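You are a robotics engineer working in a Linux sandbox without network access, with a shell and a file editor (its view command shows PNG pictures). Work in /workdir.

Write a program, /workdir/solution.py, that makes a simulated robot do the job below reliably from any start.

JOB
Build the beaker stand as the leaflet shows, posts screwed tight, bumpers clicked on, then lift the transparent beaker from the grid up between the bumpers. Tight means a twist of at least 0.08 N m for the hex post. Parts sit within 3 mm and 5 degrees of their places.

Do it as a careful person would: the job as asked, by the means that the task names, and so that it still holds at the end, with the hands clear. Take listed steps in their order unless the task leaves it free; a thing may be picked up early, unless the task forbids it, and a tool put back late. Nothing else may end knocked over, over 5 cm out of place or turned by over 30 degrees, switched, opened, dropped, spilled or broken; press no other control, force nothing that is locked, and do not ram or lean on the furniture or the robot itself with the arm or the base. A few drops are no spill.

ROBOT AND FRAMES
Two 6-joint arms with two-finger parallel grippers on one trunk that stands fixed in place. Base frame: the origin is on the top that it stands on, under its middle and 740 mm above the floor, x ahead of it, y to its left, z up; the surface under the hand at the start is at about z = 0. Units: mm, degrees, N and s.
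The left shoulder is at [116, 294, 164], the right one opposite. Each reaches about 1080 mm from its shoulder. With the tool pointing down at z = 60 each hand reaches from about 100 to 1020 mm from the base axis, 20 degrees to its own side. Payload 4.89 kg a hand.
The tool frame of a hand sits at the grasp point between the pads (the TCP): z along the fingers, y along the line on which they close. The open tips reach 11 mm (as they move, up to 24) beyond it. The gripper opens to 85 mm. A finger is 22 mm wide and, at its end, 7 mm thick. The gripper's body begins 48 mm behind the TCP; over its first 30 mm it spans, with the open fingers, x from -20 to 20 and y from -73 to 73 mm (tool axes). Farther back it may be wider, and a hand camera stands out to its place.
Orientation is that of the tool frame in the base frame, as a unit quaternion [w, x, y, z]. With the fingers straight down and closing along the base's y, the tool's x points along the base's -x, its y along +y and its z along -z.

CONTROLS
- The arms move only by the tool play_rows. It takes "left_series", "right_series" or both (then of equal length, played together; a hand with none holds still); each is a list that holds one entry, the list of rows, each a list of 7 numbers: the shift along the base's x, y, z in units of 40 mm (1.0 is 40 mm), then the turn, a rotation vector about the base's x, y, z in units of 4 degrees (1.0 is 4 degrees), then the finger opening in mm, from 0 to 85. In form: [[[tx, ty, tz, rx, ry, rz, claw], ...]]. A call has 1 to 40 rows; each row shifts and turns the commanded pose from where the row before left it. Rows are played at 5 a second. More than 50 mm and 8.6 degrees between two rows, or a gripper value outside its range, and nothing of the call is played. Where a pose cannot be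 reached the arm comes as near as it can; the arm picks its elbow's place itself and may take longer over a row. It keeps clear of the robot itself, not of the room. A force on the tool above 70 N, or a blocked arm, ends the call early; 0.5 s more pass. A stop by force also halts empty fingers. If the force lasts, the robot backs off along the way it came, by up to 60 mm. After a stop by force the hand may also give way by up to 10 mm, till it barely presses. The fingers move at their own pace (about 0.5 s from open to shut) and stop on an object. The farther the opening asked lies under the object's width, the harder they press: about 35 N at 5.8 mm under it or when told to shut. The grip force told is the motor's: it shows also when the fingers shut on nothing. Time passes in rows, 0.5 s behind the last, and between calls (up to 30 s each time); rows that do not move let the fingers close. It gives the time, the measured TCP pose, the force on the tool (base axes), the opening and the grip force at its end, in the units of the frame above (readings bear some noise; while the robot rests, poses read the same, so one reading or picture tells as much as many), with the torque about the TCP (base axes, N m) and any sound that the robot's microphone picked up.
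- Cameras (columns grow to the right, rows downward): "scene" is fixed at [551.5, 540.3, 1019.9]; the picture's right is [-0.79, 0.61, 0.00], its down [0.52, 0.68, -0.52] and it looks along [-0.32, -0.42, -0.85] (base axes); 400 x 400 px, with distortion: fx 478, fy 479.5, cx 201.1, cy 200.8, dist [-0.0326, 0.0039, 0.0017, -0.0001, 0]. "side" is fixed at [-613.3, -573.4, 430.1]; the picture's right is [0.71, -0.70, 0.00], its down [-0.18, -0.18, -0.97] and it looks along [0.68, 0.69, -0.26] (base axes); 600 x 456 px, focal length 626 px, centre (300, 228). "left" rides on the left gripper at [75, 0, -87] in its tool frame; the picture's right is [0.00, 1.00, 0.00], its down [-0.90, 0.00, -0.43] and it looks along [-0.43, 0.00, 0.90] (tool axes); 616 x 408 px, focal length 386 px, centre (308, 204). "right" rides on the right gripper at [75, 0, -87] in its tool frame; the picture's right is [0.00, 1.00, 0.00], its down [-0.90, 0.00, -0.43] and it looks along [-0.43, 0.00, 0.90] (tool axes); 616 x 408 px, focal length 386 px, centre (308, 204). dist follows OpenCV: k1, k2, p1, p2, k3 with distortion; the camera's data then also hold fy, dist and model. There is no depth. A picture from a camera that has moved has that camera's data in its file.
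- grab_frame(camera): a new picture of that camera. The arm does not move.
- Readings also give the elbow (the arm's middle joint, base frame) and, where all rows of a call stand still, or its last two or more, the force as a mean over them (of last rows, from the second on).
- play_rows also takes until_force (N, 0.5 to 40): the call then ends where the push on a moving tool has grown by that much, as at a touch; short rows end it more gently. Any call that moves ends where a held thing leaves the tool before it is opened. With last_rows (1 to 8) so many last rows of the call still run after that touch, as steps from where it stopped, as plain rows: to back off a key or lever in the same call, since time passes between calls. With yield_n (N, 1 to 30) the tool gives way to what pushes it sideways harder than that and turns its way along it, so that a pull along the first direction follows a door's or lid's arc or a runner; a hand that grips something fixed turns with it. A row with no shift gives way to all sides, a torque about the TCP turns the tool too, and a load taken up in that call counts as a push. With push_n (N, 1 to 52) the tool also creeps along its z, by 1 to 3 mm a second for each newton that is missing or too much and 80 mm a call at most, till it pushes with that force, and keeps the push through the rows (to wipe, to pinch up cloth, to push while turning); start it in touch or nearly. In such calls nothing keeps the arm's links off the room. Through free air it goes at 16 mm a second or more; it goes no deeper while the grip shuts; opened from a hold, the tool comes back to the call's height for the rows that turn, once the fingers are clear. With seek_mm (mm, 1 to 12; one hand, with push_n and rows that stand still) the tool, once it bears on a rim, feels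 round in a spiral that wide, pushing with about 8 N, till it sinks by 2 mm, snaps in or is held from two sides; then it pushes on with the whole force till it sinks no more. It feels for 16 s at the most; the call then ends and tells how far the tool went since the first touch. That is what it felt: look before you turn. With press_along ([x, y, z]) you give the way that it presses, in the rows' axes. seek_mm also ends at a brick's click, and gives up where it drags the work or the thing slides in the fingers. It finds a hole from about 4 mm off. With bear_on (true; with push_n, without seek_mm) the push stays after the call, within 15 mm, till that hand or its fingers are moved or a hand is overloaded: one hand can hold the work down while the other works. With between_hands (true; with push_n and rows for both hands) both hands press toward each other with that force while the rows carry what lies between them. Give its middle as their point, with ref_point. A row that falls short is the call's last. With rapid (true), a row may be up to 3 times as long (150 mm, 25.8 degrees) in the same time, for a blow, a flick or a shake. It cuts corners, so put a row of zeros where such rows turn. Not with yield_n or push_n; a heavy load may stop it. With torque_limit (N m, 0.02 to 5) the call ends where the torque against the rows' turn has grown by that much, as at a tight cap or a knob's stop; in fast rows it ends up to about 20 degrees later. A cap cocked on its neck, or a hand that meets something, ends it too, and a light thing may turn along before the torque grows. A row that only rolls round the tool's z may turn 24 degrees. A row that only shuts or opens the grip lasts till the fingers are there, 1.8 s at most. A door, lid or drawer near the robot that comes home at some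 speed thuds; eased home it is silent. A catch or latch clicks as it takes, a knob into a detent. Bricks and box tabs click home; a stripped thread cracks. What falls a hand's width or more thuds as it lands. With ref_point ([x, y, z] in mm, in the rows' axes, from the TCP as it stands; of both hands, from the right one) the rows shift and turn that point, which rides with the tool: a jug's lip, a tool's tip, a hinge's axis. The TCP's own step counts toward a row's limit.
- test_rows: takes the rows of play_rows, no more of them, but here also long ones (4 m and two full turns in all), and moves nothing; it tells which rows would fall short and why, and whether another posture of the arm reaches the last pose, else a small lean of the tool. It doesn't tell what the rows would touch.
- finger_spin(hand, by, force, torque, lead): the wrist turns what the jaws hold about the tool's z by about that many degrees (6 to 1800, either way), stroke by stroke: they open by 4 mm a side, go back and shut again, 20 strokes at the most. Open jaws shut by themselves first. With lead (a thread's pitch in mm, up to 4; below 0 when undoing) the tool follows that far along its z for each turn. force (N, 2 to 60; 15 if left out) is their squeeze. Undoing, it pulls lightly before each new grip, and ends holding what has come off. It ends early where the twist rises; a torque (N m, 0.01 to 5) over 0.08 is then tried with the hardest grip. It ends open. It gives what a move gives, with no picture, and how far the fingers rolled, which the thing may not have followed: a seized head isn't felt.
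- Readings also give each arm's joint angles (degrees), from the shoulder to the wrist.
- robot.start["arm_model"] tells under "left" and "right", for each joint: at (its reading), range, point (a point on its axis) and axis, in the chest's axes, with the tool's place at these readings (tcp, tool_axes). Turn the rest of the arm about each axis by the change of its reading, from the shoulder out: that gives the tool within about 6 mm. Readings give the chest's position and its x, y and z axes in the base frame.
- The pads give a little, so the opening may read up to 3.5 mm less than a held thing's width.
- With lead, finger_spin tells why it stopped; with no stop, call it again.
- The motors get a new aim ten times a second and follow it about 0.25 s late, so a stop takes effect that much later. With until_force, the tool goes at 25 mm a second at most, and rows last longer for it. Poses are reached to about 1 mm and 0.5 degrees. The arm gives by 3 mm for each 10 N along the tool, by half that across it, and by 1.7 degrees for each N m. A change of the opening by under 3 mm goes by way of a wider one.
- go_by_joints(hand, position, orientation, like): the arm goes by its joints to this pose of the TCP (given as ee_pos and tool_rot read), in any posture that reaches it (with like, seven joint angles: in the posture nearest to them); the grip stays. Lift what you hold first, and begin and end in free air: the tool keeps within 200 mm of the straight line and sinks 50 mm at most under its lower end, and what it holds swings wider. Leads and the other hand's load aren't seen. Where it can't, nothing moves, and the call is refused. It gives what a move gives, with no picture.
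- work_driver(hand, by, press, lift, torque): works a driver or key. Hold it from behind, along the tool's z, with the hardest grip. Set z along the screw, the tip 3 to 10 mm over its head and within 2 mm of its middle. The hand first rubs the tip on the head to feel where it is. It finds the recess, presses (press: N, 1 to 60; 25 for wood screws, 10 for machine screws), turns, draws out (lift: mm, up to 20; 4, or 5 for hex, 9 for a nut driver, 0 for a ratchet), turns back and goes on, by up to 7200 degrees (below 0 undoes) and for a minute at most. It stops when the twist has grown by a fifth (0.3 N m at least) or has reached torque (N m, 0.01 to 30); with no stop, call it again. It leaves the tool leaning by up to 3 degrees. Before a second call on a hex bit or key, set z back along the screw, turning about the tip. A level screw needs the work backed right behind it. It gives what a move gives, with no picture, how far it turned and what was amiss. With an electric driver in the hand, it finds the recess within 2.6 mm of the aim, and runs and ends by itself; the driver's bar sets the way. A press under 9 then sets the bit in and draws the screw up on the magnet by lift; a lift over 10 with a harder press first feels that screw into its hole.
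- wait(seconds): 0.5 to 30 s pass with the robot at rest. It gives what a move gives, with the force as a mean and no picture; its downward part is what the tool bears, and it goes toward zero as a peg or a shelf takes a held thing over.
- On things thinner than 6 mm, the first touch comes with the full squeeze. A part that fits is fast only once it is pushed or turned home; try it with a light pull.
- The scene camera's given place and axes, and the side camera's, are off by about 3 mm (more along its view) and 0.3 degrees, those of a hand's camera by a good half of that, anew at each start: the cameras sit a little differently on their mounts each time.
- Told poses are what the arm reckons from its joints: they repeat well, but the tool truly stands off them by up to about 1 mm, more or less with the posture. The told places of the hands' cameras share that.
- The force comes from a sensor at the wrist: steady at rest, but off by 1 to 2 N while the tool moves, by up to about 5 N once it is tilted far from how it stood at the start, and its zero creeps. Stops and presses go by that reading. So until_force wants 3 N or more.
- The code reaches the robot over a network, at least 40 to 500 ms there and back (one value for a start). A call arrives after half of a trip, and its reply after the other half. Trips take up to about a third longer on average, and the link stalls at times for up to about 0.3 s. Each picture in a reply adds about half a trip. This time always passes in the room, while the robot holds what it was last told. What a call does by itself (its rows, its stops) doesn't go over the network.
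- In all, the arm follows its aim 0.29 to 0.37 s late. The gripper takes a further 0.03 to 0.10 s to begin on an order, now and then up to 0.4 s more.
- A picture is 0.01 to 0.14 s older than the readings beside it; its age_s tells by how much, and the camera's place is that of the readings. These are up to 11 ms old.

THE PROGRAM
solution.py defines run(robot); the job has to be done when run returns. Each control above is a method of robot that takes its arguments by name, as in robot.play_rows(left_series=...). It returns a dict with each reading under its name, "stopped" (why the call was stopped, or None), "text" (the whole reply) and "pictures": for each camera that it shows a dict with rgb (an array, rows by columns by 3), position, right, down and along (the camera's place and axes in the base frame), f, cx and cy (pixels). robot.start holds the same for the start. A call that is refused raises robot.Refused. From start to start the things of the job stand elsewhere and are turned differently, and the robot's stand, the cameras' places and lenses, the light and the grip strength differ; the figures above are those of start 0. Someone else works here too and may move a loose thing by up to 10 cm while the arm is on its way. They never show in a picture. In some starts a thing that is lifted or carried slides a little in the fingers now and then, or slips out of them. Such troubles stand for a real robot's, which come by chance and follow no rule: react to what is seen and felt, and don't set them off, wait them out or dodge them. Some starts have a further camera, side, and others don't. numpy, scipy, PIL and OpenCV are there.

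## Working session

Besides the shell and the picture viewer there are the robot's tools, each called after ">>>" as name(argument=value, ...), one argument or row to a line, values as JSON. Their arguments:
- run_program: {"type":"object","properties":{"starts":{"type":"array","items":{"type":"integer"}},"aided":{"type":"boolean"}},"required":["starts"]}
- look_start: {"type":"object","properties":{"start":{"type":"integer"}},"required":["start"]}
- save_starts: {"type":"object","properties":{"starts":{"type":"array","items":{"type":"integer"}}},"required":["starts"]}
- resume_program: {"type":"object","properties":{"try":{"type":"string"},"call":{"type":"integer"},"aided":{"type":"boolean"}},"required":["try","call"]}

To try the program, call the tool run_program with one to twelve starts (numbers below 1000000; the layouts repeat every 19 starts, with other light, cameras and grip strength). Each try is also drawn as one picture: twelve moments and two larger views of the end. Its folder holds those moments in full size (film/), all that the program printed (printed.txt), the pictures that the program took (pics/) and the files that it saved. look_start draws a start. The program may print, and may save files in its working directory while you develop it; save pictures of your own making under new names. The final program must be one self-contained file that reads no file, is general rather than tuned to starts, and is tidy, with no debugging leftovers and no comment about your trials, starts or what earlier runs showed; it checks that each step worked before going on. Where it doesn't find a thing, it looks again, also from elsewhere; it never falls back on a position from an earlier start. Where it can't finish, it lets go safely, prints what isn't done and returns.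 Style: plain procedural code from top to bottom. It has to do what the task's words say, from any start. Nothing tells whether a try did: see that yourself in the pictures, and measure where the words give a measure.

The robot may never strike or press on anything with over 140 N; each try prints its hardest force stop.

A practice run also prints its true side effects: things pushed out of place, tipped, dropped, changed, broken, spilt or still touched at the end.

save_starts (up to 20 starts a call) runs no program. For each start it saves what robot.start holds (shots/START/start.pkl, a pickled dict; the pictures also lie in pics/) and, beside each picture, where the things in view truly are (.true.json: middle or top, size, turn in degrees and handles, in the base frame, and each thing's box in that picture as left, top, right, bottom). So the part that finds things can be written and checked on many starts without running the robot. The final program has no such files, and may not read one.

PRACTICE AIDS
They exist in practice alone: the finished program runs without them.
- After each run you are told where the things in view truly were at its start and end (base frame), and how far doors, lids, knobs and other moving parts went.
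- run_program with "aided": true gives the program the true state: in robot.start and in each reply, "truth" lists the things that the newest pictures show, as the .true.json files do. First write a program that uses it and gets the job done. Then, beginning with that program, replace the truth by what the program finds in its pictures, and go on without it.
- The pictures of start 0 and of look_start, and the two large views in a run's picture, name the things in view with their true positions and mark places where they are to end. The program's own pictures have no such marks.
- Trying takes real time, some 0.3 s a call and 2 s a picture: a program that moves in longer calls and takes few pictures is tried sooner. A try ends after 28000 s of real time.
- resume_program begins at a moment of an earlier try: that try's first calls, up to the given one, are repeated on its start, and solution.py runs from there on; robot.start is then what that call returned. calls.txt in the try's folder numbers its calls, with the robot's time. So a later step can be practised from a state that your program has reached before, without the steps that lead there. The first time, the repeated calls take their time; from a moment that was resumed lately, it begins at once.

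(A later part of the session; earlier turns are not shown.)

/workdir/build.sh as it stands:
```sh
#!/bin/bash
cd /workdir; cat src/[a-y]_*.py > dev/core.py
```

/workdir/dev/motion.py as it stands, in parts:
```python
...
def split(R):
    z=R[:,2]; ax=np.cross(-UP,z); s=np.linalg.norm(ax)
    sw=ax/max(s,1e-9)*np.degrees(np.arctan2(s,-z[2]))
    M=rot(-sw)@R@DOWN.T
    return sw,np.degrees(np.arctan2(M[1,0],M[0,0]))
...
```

```bash
cd /workdir && f=runs/033_start51/printed.txt; grep -v "test:" $f | grep -B10 -A14 -m1 "does not see" | grep -v "resighted check_hold" | cut -c1-190; echo ...; grep -v "test:" $f | grep -B5 -A22 -m1 "bumper has slid" | cut -c1-190
```

```text
[204]   hold left [390.7  26.4  40.1] lean [-0.2 -0.4] yaw 7 hex post [12.7  0.  18.4] ax [-1.0, 0.0, -0.0] w22.0
[205]   hand_over
[212]   inhand hex post [492.3 -29.2 205.8] t46 y-90 s0.00 slid [ 0.8 -0.9 -2.2] truth-c [ 0.7 -1.8  0.2] yaw 151.0 tilt 47
[214]   resighted hand_over hex post [494.3 -26.3 205. ] t46 y-90 s0.18 moved [ 2.   3.  -0.7]
Trying again: the right hand does not see the hex post that it is to take
[214]   recover
[219]   inhand hex post [491.9 -30.4 274.7] t47 y-90 s0.00 slid [-0.9  0.2  0.6] truth-c [ 1.1 -0.6  0.3] yaw 151.0 tilt 47
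[219]   put_aside
...
[781] stock cpu138 beaker [336.6   9.3  71. ] t0 y46 s0.17; bumper [179.9   8.2  10. ] t0 y0 s0.58; bumper [246.7  86.2  10.2] t0 y0 s0.57
[785]   resighted grasp bumper [246.3  86.3  10.2] t0 y0 s0.51 moved [-0.4  0.1 -0. ]
[787]   hold left [244.9  88.6  28.6] lean [-8.6 -8.2] yaw -45 bumper [ 3.2 -0.  28.8] ax [-0.207, -0.0, -0.978] w16.7
[788]   seat [41.9  0. ]
[793]   inhand bumper [409.7   1.  189.1] t0 y30 s0.00 slid [1.7 0.  7.8] truth-c [ 0.3 -0.   7.9] yaw -17.0 tilt 0
Trying again: the bumper has slid in the fingers
[794]   recover
[796]   inhand bumper [409.9   0.2 263.3] t0 y30 s0.00 slid [ 0.8 -0.   3.9] truth-c [ 0.1 -0.2 12.7] yaw -17.0 tilt 0
[796]   put_aside
[803]   inhand bumper [188.4 120.   55. ] t0 y-0 s0.00 slid [-0.8  0.  -3.9] truth-c [-0.4  0.   8. ] yaw -47.0 tilt 0
[805]    ['lower'] l [186.0, 121.6, 28.6] F [-0.1, -0.1, -0.5] o 16.7 ['stopped in row 31 (left hand): the force on the tool changed by as muc']
[807] FETCH t1647 bumper [205.4 -57.7  10. ] t0 y0 s0.63
[821] stock cpu141 bumper [205.1 -57.   11. ] t0 y0 s0.56; bumper [ 260.1 -166.7   10.4] t0 y0 s0.56; bumper [179.5   8.9  11. ] t0 y0 s0.55
[825]   resighted grasp bumper [205.2 -57.   11. ] t0 y-4 s0.50 moved [0.1 0.  0. ]
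[827]   hold right [204.9 -57.1  28.7] lean [0.2 0.1] yaw 45 bumper [-0.2 -0.  28.2] ax [-0.002, -0.0, -1.0] w16.7
[828]   seat [41.9  0. ]
[833]   inhand bumper [410.    0.6 197.2] t0 y-30 s0.00 slid [-0.  0.  1.] truth-c [-0.   0.4  0.8] yaw -125.0 tilt 0
[835]    ['lower'] r [409.8, 0.2, 168.4] F [0.8, -0.4, 0.0] o 16.7 ['heard: snap', 'stopped in row 32 (right hand): the force on the tool changed by as mu']
[835]   seated right [409.8   0.2 168.4] lean [-0.1 -0. ] yaw 15 off [-0.   0.1 -1.7] True nudge [ 0.2 -0.   0. ]
[837] FETCH t1703 bumper [179.5   8.9  11. ] t0 y0 s0.55
[851] stock cpu143 bumper [179.9   8.6  10.4] t0 y0 s0.59; bumper [187.9 119.7   2.2] t0 y0 s0.50
[855]   resighted grasp bumper [179.3   8.9  10.4] t0 y-2 s0.52 moved [-0.5  0.2  0. ]
[857]   hold left [179.9   8.6  28.1] lean [0.2 0. ] yaw -60 bumper [ 0.2 -0.  28.2] ax [0.003, 0.0, -1.0] w16.7
[858]   seat [ 0.  41.9]
[863]   inhand bumper [368.1  41.8 197.2] t0 y30 s0.00 slid [ 0.  0. -0.] truth-c [-0.1 -0.8  0.8] yaw 150.0 tilt 1
[865]    ['lower'] l [368.1, 42.0, 167.9] F [0.0, 0.0, 0.2] o 16.7 ['heard: snap', 'stopped in row 31 (left hand): the force on the tool changed by as muc']
[865]   seated left [368.1  42.  167.9] lean [0.3 0.3] yaw -30 off [-0.3  0.1 -0.6] True nudge [0.2 0.3 0. ]
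[867] FETCH t1758 bumper [ 260.1 -166.7   10.4] t0 y0 s0.56
```

```bash
cd /workdir && f=runs/033_start51/printed.txt; grep -v "test:" $f | grep -B7 -A12 -m1 "did not shut" | cut -c1-190
```

```text
[858]   seat [ 0.  41.9]
[863]   inhand bumper [368.1  41.8 197.2] t0 y30 s0.00 slid [ 0.  0. -0.] truth-c [-0.1 -0.8  0.8] yaw 150.0 tilt 1
[865]    ['lower'] l [368.1, 42.0, 167.9] F [0.0, 0.0, 0.2] o 16.7 ['heard: snap', 'stopped in row 31 (left hand): the force on the tool changed by as muc']
[865]   seated left [368.1  42.  167.9] lean [0.3 0.3] yaw -30 off [-0.3  0.1 -0.6] True nudge [0.2 0.3 0. ]
[867] FETCH t1758 bumper [ 260.1 -166.7   10.4] t0 y0 s0.56
[881] stock cpu145 beaker [ 375.1 -159.6   91.8] t0 y33 s0.25; bumper [ 260.1 -166.1   11. ] t0 y0 s0.55
[885]   resighted grasp bumper [ 260.2 -165.9   11. ] t0 y1 s0.46 moved [0.  0.2 0. ]
Trying again: the fingers did not shut on the bumper
[888]   recover
[889] FETCH t1797 bumper [187.9 119.7   2.2] t0 y0 s0.50
[903] stock cpu148 bumper [187.9 119.2  10. ] t0 y0 s0.57
[907]   resighted grasp bumper [187.6 119.2  10. ] t0 y-2 s0.49 moved [-0.3 -0.   0. ]
[909]   hold left [188.1 119.   27.8] lean [0.  0.1] yaw -45 bumper [ 0.3 -0.  28.3] ax [0.002, -0.0, -1.0] w16.7
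[910]   seat [  0.  -41.9]
[915]   inhand bumper [368.1 -41.6 197.9] t0 y0 s0.00 slid [0. 0. 0.] truth-c [-0.1 -0.4  1.1] yaw -47.0 tilt 1
[917]    ['lower'] l [369.0, -42.3, 167.7] F [0.3, -0.8, 0.6] o 16.7 ['heard: snap', 'stopped in row 30 (left hand): the force on the tool changed by as muc']
[917]   seated left [369.  -42.3 167.7] lean [0.2 0.3] yaw -44 off [ 0.3 -0.3 -1. ] True nudge [0.2 0.3 0. ]
[919] FETCH t1852 bumper [ 260.1 -166.1   11. ] t0 y0 s0.55
[933] stock cpu150 beaker [ 374.  -158.7   85.4] t0 y34 s0.25; bumper [ 226.  -110.4   10.7] t0 y0 s0.55
[945] stock cpu152 beaker [ 340.2 -132.3   81.6] t0 y75 s0.19; bumper [ 225.9 -110.4   11.1] t0 y0 s0.55
```

```bash
cd /workdir && ./build.sh && cp dev/core.py solution.py && wc -l solution.py && awk 'length>120' solution.py | head && python3 -c "import solution" && (python3 -m pyflakes solution.py 2>&1 | head); grep -n -i -E "open\(|truth|debug|hook|inject|imwrite|pickle" solution.py | head
```

```text
1821 solution.py
python3.13: No module named pyflakes
```

```bash
cd /workdir && python3 - <<'E'
import ast,re,builtins
src=open('solution.py').read()
t=ast.parse(src)
top=[]
for n in t.body:
    if isinstance(n,ast.FunctionDef): top.append(n.name)
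    elif isinstance(n,ast.Assign):
        for x in n.targets:
            for y in ast.walk(x):
                if isinstance(y,ast.Name): top.append(y.id)
    elif isinstance(n,(ast.Import,ast.ImportFrom)):
        for a in n.names: top.append(a.asname or a.name)
    elif isinstance(n,ast.ClassDef): top.append(n.name)
loads={}
for n in ast.walk(t):
    if isinstance(n,ast.Name) and isinstance(n.ctx,ast.Load): loads[n.id]=loads.get(n.id,0)+1
print('unused',[n for n in top if n not in loads])
import collections
print('dups',[k for k,v in collections.Counter(top).items() if v>1])
import symtable
st=symtable.symtable(src,'s','exec')
def walk(s):
    for y in s.get_symbols():
        if y.is_global() and y.is_referenced() and y.get_name() not in top and not hasattr(builtins,y.get_name()):
            print('undefined',s.get_name(),y.get_name())
    for c in s.get_children(): walk(c)
walk(st)
for f in ast.walk(t):
    if isinstance(f,ast.FunctionDef):
        st_=set();ld=set()
        for n in ast.walk(f):
            if isinstance(n,ast.Name):
                (st_ if isinstance(n.ctx,ast.Store) else ld).add(n.id)
        a={x.arg for x in f.args.args}
        u=(st_|a)-ld-{'_'}
        if u: print(f.name,u)
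E
cp solution.py dev/final_v1.py; python3 -c "print([(s,s%19) for s in range(100,120)])"
```

```text
unused ['run']
dups []
undefined top i
undefined top j
undefined top hand
undefined top x
undefined top pin
undefined top corner
undefined top side
[(100, 5), (101, 6), (102, 7), (103, 8), (104, 9), (105, 10), (106, 11), (107, 12), (108, 13), (109, 14), (110, 15), (111, 16), (112, 17), (113, 18), (114, 0), (115, 1), (116, 2), (117, 3), (118, 4), (119, 5)]
```

>>> run_program(
  starts=[100,101,102,103,104,105,106],
)

```text
start 100: the program ran to its end; ended at 1543 s after 705 calls; force stops 0; side effects: none; picture: runs/034_start100/film.png
truly, at the start (base frame, mm): brass spacer middle [507.0, -17.0, 35.0], turned -17.0 degrees; brass spacer middle [475.0, 415.0, 35.0], turned -107.0 degrees; brass spacer middle [538.0, 162.0, 35.0], turned -60.0 degrees; brass spacer middle [61.0, 99.0, 35.0], turned 44.0 degrees; plain deck middle [347.0, 414.0, 25.0], turned 159.0 degrees; pinned deck middle [351.0, -330.0, 21.0], turned -10.0 degrees; small transparent beaker middle [353.0, -123.0, 72.0], turned 35.0 degrees; hex post middle [285.0, 195.0, 44.0], turned -90.0 degrees; hex post middle [340.0, 195.0, 44.0], turned -90.0 degrees; hex post middle [395.0, 195.0, 44.0], turned -90.0 degrees; hex post middle [441.0, 186.0, 44.0], turned -73.0 degrees; guide bumper middle [124.0, 53.0, 11.0], turned 84.0 degrees; guide bumper middle [228.0, 35.0, 11.0], turned 31.0 degrees; guide bumper middle [252.0, -28.0, 11.0], turned -110.0 degrees; guide bumper middle [169.0, 10.0, 11.0], turned -53.0 degrees; parts bin middle [648.0, 510.0, 63.0], turned -86.0 degrees
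truly, at the end (base frame, mm): brass spacer middle [419.0, -1.0, 110.0], turned -2.0 degrees; brass spacer middle [318.0, 101.0, 110.0], turned -47.0 degrees; brass spacer middle [419.0, 100.0, 110.0], turned -91.0 degrees; brass spacer middle [317.0, -1.0, 110.0], turned 89.0 degrees; plain deck middle [368.0, 50.0, 82.0], turned 90.0 degrees; pinned deck middle [368.0, 50.0, 145.0], turned 90.0 degrees; small transparent beaker middle [354.0, 37.0, 180.0], turned 45.0 degrees; hex post middle [317.0, 101.0, 51.0], turned -150.0 degrees; hex post middle [419.0, 101.0, 51.0], turned -90.0 degrees; hex post middle [419.0, -1.0, 51.0], turned -90.0 degrees; hex post middle [317.0, -1.0, 51.0], turned -91.0 degrees; guide bumper middle [411.0, 50.0, 151.0], turned -110.0 degrees; guide bumper middle [369.0, 8.0, 151.0], turned -37.0 degrees; parts bin middle [648.0, 510.0, 63.0], turned -86.0 degrees; kitchen roll middle [698.0, -720.0, 115.0], turned -90.0 degrees; tape measure middle [688.0, -370.0, 33.0], turned -65.0 degrees
Trying again: the hex post slipped out of the fingers
The stand is built and the beaker stands on it.

start 101: the program ran to its end; ended at 1529 s after 699 calls; force stops 0; side effects: none; picture: runs/034_start101/film.png
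truly, at the start (base frame, mm): brass spacer middle [461.0, 32.0, 35.0], turned 145.0 degrees; brass spacer middle [481.0, -104.0, 35.0], turned 6.0 degrees; brass spacer middle [447.0, 207.0, 9.0], turned 2.0 degrees; brass spacer middle [301.0, 56.0, 35.0], turned -8.0 degrees; plain deck middle [242.0, 275.0, 18.0], turned 118.0 degrees; pinned deck middle [417.0, -450.0, 20.0], turned -38.0 degrees; small transparent beaker middle [353.0, -223.0, 72.0], turned 35.0 degrees; hex post middle [286.0, 95.0, 44.0], turned -90.0 degrees; hex post middle [341.0, 95.0, 44.0], turned -90.0 degrees; hex post middle [396.0, 95.0, 44.0], turned -90.0 degrees; hex post middle [451.0, 95.0, 44.0], turned -90.0 degrees; guide bumper middle [224.0, -8.0, 11.0], turned 92.0 degrees; guide bumper middle [242.0, -57.0, 11.0], turned -104.0 degrees; guide bumper middle [224.0, -171.0, 11.0], turned 100.0 degrees; guide bumper middle [233.0, -119.0, 11.0], turned -139.0 degrees; tape measure middle [688.0, -470.0, 33.0], turned -65.0 degrees
truly, at the end (base frame, mm): brass spacer middle [419.0, -101.0, 110.0], turned 70.0 degrees; brass spacer middle [317.0, -101.0, 110.0], turned 174.0 degrees; brass spacer middle [317.0, 0.0, 110.0], turned 94.0 degrees; brass spacer middle [418.0, 1.0, 110.0], turned 36.0 degrees; plain deck middle [367.0, -50.0, 82.0], turned 90.0 degrees; pinned deck middle [369.0, -50.0, 145.0], turned 90.0 degrees; small transparent beaker middle [355.0, -64.0, 180.0], turned 45.0 degrees; hex post middle [419.0, 1.0, 51.0], turned -30.0 degrees; hex post middle [317.0, -101.0, 51.0], turned -150.0 degrees; hex post middle [419.0, -101.0, 51.0], turned -150.0 degrees; hex post middle [317.0, 1.0, 51.0], turned -90.0 degrees; guide bumper middle [368.0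, -8.0, 151.0], turned 92.0 degrees; guide bumper middle [411.0, -50.0, 151.0], turned -133.0 degrees; guide bumper middle [326.0, -50.0, 151.0], turned 85.0 degrees; guide bumper middle [369.0, -93.0, 151.0], turned -154.0 degrees; parts bin middle [648.0, 410.0, 63.0], turned -86.0 degrees
Trying again: the hex post slipped out of the fingers
The stand is built and the beaker stands on it.

start 102: the program ran to its end; ended at 1552 s after 716 calls; force stops 0; side effects: none; picture: runs/034_start102/film.png
truly, at the start (base frame, mm): brass spacer middle [517.0, 286.0, 35.0], turned -70.0 degrees; brass spacer middle [275.0, -36.0, 35.0], turned 144.0 degrees; brass spacer middle [57.0, 85.0, 35.0], turned -102.0 degrees; brass spacer middle [497.0, 35.0, 35.0], turned 10.0 degrees; plain deck middle [385.0, 405.0, 20.0], turned 78.0 degrees; pinned deck middle [334.0, -385.0, 21.0], turned 169.0 degrees; small transparent beaker middle [353.0, -173.0, 72.0], turned 35.0 degrees; hex post middle [286.0, 145.0, 44.0], turned -90.0 degrees; hex post middle [339.0, 173.0, 44.0], turned -38.0 degrees; hex post middle [409.0, 176.0, 44.0], turned -119.0 degrees; hex post middle [451.0, 145.0, 44.0], turned -90.0 degrees; guide bumper middle [239.0, 62.0, 11.0], turned -71.0 degrees; guide bumper middle [236.0, 21.0, 11.0], turned -114.0 degrees; guide bumper middle [210.0, -95.0, 11.0], turned -109.0 degrees; guide bumper middle [196.0, -145.0, 11.0], turned -67.0 degrees; leaflet middle [667.0, 15.0, 133.0], turned -87.0 degrees
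truly, at the end (base frame, mm): brass spacer middle [318.0, 50.0, 110.0], turned -25.0 degrees; brass spacer middle [419.0, -51.0, 110.0], turned -171.0 degrees; brass spacer middle [317.0, -51.0, 110.0], turned -42.0 degrees; brass spacer middle [419.0, 51.0, 110.0], turned -20.0 degrees; plain deck middle [369.0, 0.0, 82.0], turned -90.0 degrees; pinned deck middle [369.0, 0.0, 145.0], turned -90.0 degrees; small transparent beaker middle [355.0, -14.0, 180.0], turned 45.0 degrees; hex post middle [419.0, -51.0, 51.0], turned -149.0 degrees; hex post middle [317.0, -51.0, 51.0], turned -30.0 degrees; hex post middle [317.0, 51.0, 51.0], turned -151.0 degrees; hex post middle [419.0, 51.0, 51.0], turned -150.0 degrees; guide bumper middle [369.0, 43.0, 151.0], turned -71.0 degrees; guide bumper middle [411.0, 0.0, 151.0], turned -174.0 degrees; guide bumper middle [369.0, -42.0, 151.0], turned -123.0 degrees; guide bumper middle [326.0, 0.0, 151.0], turned -96.0 degrees; parts bin middle [648.0, 460.0, 63.0], turned -86.0 degrees
Trying again: the hex post has slid in the fingers
Trying again: the plain deck slipped out of the fingers
The stand is built and the beaker stands on it.

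start 103: the program ran to its end; ended at 1472 s after 677 calls; force stops 0; side effects: none; picture: runs/034_start103/film.png
truly, at the start (base frame, mm): brass spacer middle [191.0, -169.0, 35.0], turned 5.0 degrees; brass spacer middle [467.0, 36.0, 35.0], turned 136.0 degrees; brass spacer middle [173.0, -68.0, 35.0], turned 154.0 degrees; brass spacer middle [542.0, 212.0, 35.0], turned -73.0 degrees; plain deck middle [264.0, 352.0, 20.0], turned 158.0 degrees; pinned deck middle [284.0, -364.0, 21.0], turned 100.0 degrees; small transparent beaker middle [353.0, -173.0, 72.0], turned 35.0 degrees; hex post middle [286.0, 145.0, 44.0], turned -90.0 degrees; hex post middle [341.0, 145.0, 44.0], turned -90.0 degrees; hex post middle [396.0, 145.0, 44.0], turned -90.0 degrees; hex post middle [439.0, 191.0, 44.0], turned -161.0 degrees; guide bumper middle [266.0, 87.0, 11.0], turned -148.0 degrees; guide bumper middle [213.0, 0.0, 11.0], turned 2.0 degrees; guide bumper middle [276.0, -41.0, 11.0], turned -117.0 degrees; guide bumper middle [232.0, -97.0, 11.0], turned -67.0 degrees; leaflet middle [613.0, -56.0, 133.0], turned -91.0 degrees
truly, at the end (base frame, mm): brass spacer middle [317.0, -51.0, 110.0], turned -70.0 degrees; brass spacer middle [418.0, -51.0, 110.0], turned 30.0 degrees; brass spacer middle [418.0, 51.0, 110.0], turned -115.0 degrees; brass spacer middle [317.0, 51.0, 110.0], turned -13.0 degrees; plain deck middle [368.0, 1.0, 82.0], turned 90.0 degrees; pinned deck middle [368.0, 0.0, 145.0], turned -90.0 degrees; small transparent beaker middle [355.0, -14.0, 180.0], turned 45.0 degrees; hex post middle [317.0, 51.0, 51.0], turned -150.0 degrees; hex post middle [317.0, -51.0, 51.0], turned -150.0 degrees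; hex post middle [419.0, -51.0, 51.0], turned -150.0 degrees; hex post middle [419.0, 51.0, 51.0], turned -150.0 degrees; guide bumper middle [411.0, 0.0, 151.0], turned -149.0 degrees; guide bumper middle [368.0, 43.0, 151.0], turned 32.0 degrees; guide bumper middle [326.0, 0.0, 151.0], turned -42.0 degrees; guide bumper middle [368.0, -42.0, 151.0], turned -67.0 degrees; parts bin middle [648.0, 460.0, 63.0], turned -86.0 degrees
The stand is built and the beaker stands on it.

start 104: the program ran to its end; ended at 1714 s after 653 calls; force stops 0; side effects: none; picture: runs/034_start104/film.png
truly, at the start (base frame, mm): brass spacer middle [454.0, 185.0, 35.0], turned 140.0 degrees; brass spacer middle [58.0, -67.0, 35.0], turned -78.0 degrees; brass spacer middle [404.0, -26.0, 35.0], turned 103.0 degrees; brass spacer middle [411.0, 96.0, 35.0], turned 172.0 degrees; plain deck middle [199.0, 212.0, 24.0], turned -17.0 degrees; pinned deck middle [343.0, -453.0, 20.0], turned 89.0 degrees; small transparent beaker middle [253.0, -273.0, 72.0], turned 35.0 degrees; hex post middle [186.0, 45.0, 44.0], turned -90.0 degrees; hex post middle [235.0, 75.0, 44.0], turned 107.0 degrees; hex post middle [296.0, 45.0, 44.0], turned -90.0 degrees; hex post middle [366.0, 89.0, 44.0], turned 48.0 degrees; guide bumper middle [160.0, -43.0, 11.0], turned -99.0 degrees; guide bumper middle [135.0, -110.0, 11.0], turned 171.0 degrees; guide bumper middle [154.0, -185.0, 11.0], turned -102.0 degrees; guide bumper middle [99.0, -220.0, 11.0], turned -90.0 degrees; parts bin middle [548.0, 360.0, 63.0], turned -86.0 degrees
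truly, at the end (base frame, mm): brass spacer middle [218.0, -49.0, 110.0], turned -160.0 degrees; brass spacer middle [319.0, -49.0, 110.0], turned -48.0 degrees; brass spacer middle [319.0, -151.0, 110.0], turned -3.0 degrees; brass spacer middle [217.0, -151.0, 110.0], turned 156.0 degrees; plain deck middle [268.0, -101.0, 82.0], turned -90.0 degrees; pinned deck middle [268.0, -99.0, 145.0], turned -90.0 degrees; small transparent beaker middle [256.0, -113.0, 180.0], turned 45.0 degrees; hex post middle [319.0, -49.0, 51.0], turned -150.0 degrees; hex post middle [217.0, -151.0, 51.0], turned 90.0 degrees; hex post middle [319.0, -151.0, 51.0], turned -90.0 degrees; hex post middle [217.0, -49.0, 51.0], turned -30.0 degrees; guide bumper middle [311.0, -100.0, 151.0], turned -84.0 degrees; guide bumper middle [268.0, -57.0, 151.0], turned 170.0 degrees; guide bumper middle [268.0, -142.0, 151.0], turned -72.0 degrees; guide bumper middle [226.0, -99.0, 151.0], turned -165.0 degrees; tape measure middle [588.0, -520.0, 33.0], turned -65.0 degrees
The stand is built and the beaker stands on it.

start 105: the program ran to its end; ended at 1654 s after 684 calls; force stops 0; side effects: none; picture: runs/034_start105/film.png
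truly, at the start (base frame, mm): brass spacer middle [514.0, 111.0, 35.0], turned 66.0 degrees; brass spacer middle [498.0, -61.0, 35.0], turned -129.0 degrees; brass spacer middle [515.0, 313.0, 35.0], turned -81.0 degrees; brass spacer middle [524.0, 72.0, 35.0], turned -6.0 degrees; plain deck middle [276.0, 334.0, 20.0], turned 85.0 degrees; pinned deck middle [353.0, -362.0, 24.0], turned -73.0 degrees; small transparent beaker middle [361.0, -176.0, 72.0], turned 34.0 degrees; hex post middle [286.0, 145.0, 44.0], turned -90.0 degrees; hex post middle [341.0, 145.0, 44.0], turned -90.0 degrees; hex post middle [396.0, 145.0, 44.0], turned -90.0 degrees; hex post middle [451.0, 145.0, 44.0], turned -90.0 degrees; guide bumper middle [163.0, 33.0, 11.0], turned 74.0 degrees; guide bumper middle [259.0, 43.0, 11.0], turned -67.0 degrees; guide bumper middle [201.0, -115.0, 11.0], turned 83.0 degrees; guide bumper middle [266.0, -225.0, 11.0], turned -98.0 degrees; parts bin middle [648.0, 460.0, 63.0], turned -86.0 degrees
truly, at the end (base frame, mm): brass spacer middle [317.0, -51.0, 110.0], turned 35.0 degrees; brass spacer middle [419.0, -51.0, 110.0], turned -115.0 degrees; brass spacer middle [318.0, 51.0, 110.0], turned -36.0 degrees; brass spacer middle [419.0, 51.0, 110.0], turned 9.0 degrees; plain deck middle [368.0, -1.0, 82.0], turned -90.0 degrees; pinned deck middle [369.0, 0.0, 145.0], turned 90.0 degrees; small transparent beaker middle [355.0, -13.0, 180.0], turned 46.0 degrees; hex post middle [317.0, -51.0, 51.0], turned -149.0 degrees; hex post middle [419.0, 51.0, 51.0], turned -150.0 degrees; hex post middle [419.0, -51.0, 51.0], turned -151.0 degrees; hex post middle [317.0, 51.0, 51.0], turned -150.0 degrees; guide bumper middle [368.0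, -43.0, 151.0], turned 89.0 degrees; guide bumper middle [411.0, 0.0, 151.0], turned -82.0 degrees; guide bumper middle [369.0, 42.0, 151.0], turned 83.0 degrees; guide bumper middle [326.0, 0.0, 151.0], turned -173.0 degrees; parts bin middle [648.0, 460.0, 63.0], turned -86.0 degrees
Trying again: the plain deck slipped out of the fingers
The stand is built and the beaker stands on it.

start 106: the program ran to its end; ended at 1516 s after 722 calls; force stops 0; side effects: none; picture: runs/034_start106/film.png
truly, at the start (base frame, mm): brass spacer middle [494.0, -13.0, 35.0], turned -84.0 degrees; brass spacer middle [539.0, 68.0, 35.0], turned -77.0 degrees; brass spacer middle [106.0, 201.0, 35.0], turned 1.0 degrees; brass spacer middle [479.0, 50.0, 35.0], turned -131.0 degrees; plain deck middle [404.0, 338.0, 25.0], turned -64.0 degrees; pinned deck middle [435.0, -371.0, 20.0], turned -107.0 degrees; small transparent beaker middle [353.0, -173.0, 72.0], turned 35.0 degrees; hex post middle [286.0, 145.0, 44.0], turned -90.0 degrees; hex post middle [341.0, 145.0, 44.0], turned -90.0 degrees; hex post middle [396.0, 145.0, 44.0], turned -90.0 degrees; hex post middle [451.0, 145.0, 44.0], turned -90.0 degrees; guide bumper middle [190.0, 26.0, 11.0], turned -79.0 degrees; guide bumper middle [238.0, 26.0, 11.0], turned -115.0 degrees; guide bumper middle [211.0, -84.0, 11.0], turned 94.0 degrees; guide bumper middle [254.0, -187.0, 11.0], turned -81.0 degrees; leaflet middle [674.0, -71.0, 133.0], turned -92.0 degrees
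truly, at the end (base frame, mm): brass spacer middle [419.0, 50.0, 110.0], turned -114.0 degrees; brass spacer middle [317.0, -51.0, 110.0], turned -92.0 degrees; brass spacer middle [317.0, 50.0, 110.0], turned -88.0 degrees; brass spacer middle [419.0, -51.0, 110.0], turned -176.0 degrees; plain deck middle [369.0, 0.0, 82.0], turned -90.0 degrees; pinned deck middle [369.0, 0.0, 145.0], turned -90.0 degrees; small transparent beaker middle [355.0, -13.0, 180.0], turned 46.0 degrees; hex post middle [317.0, -51.0, 51.0], turned -90.0 degrees; hex post middle [419.0, -51.0, 51.0], turned -151.0 degrees; hex post middle [317.0, 51.0, 51.0], turned 90.0 degrees; hex post middle [419.0, 51.0, 51.0], turned -150.0 degrees; guide bumper middle [368.0, -43.0, 151.0], turned -64.0 degrees; guide bumper middle [411.0, 0.0, 151.0], turned -84.0 degrees; guide bumper middle [369.0, 42.0, 151.0], turned 95.0 degrees; guide bumper middle [326.0, 0.0, 151.0], turned -65.0 degrees; parts bin middle [648.0, 460.0, 63.0], turned -86.0 degrees
Trying again: the hex post slipped out of the fingers
The stand is built and the beaker stands on it.
```

View /workdir/runs/034_start100/film.png

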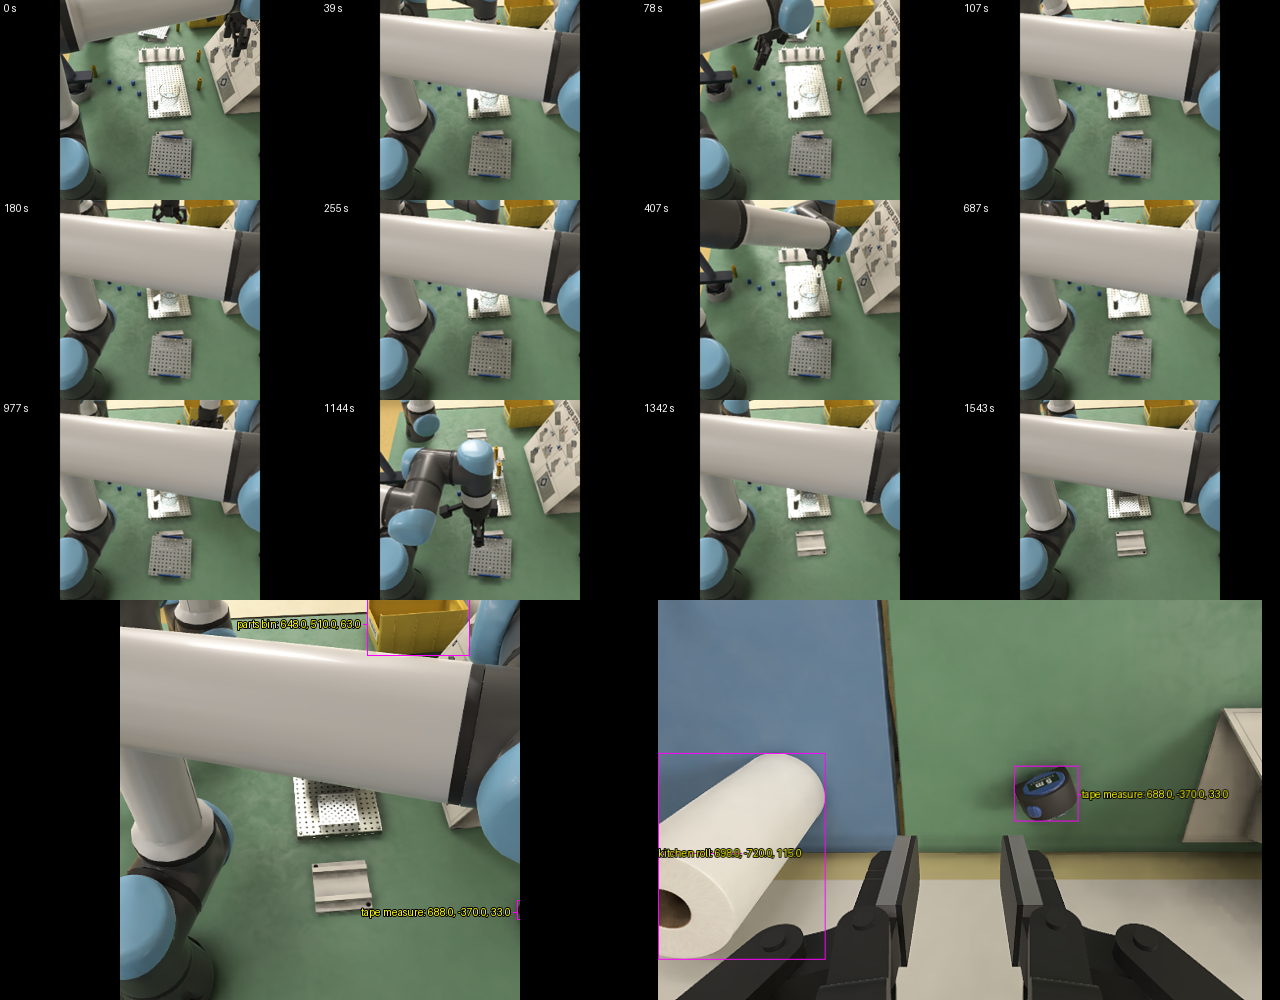

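```bash
cd /workdir; ls runs/034_start100 runs/034_start100/film; ls runs/034_start100/pics | tail -8; cat runs/034_start100/printed.txt | head
```

```text
runs/034_start100:
calls.txt
film
film.png
pics
printed.txt
solution.py

runs/034_start100/film:
00_0s.png
01_39s.png
02_78s.png
03_107s.png
04_180s.png
05_255s.png
06_407s.png
07_687s.png
08_977s.png
09_1144s.png
10_1342s.png
11_1543s.png
730_right.json
730_right.png
751_left.json
751_left.png
754_left.json
754_left.png
757_left.json
757_left.png
Trying again: the hex post slipped out of the fingers
The stand is built and the beaker stands on it.
```

```bash
cd /workdir; python3 - <<'E'
import glob,cv2,numpy as np
fs=sorted(glob.glob('runs/034_start100/pics/*.png'),key=lambda f:int(f.split('/')[-1].split('_')[0]))[-6:]
print(fs)
ims=[cv2.resize(cv2.imread(f),(616,408)) for f in fs]
cv2.imwrite('/tmp/last100.png',np.vstack([np.hstack(ims[i:i+2]) for i in (0,2,4)]))
E
grep -c snap runs/034_start100/calls.txt; tail -5 runs/034_start100/calls.txt | cut -c1-200
```

```text
['runs/034_start100/pics/723_right.png', 'runs/034_start100/pics/726_right.png', 'runs/034_start100/pics/730_right.png', 'runs/034_start100/pics/751_left.png', 'runs/034_start100/pics/754_left.png', 'runs/034_start100/pics/757_left.png']
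0
701 1532.8 s test_rows
702 1537.4 s play_rows
703 1537.5 s grab_frame
704 1537.8 s test_rows
705 1542.6 s play_rows
```

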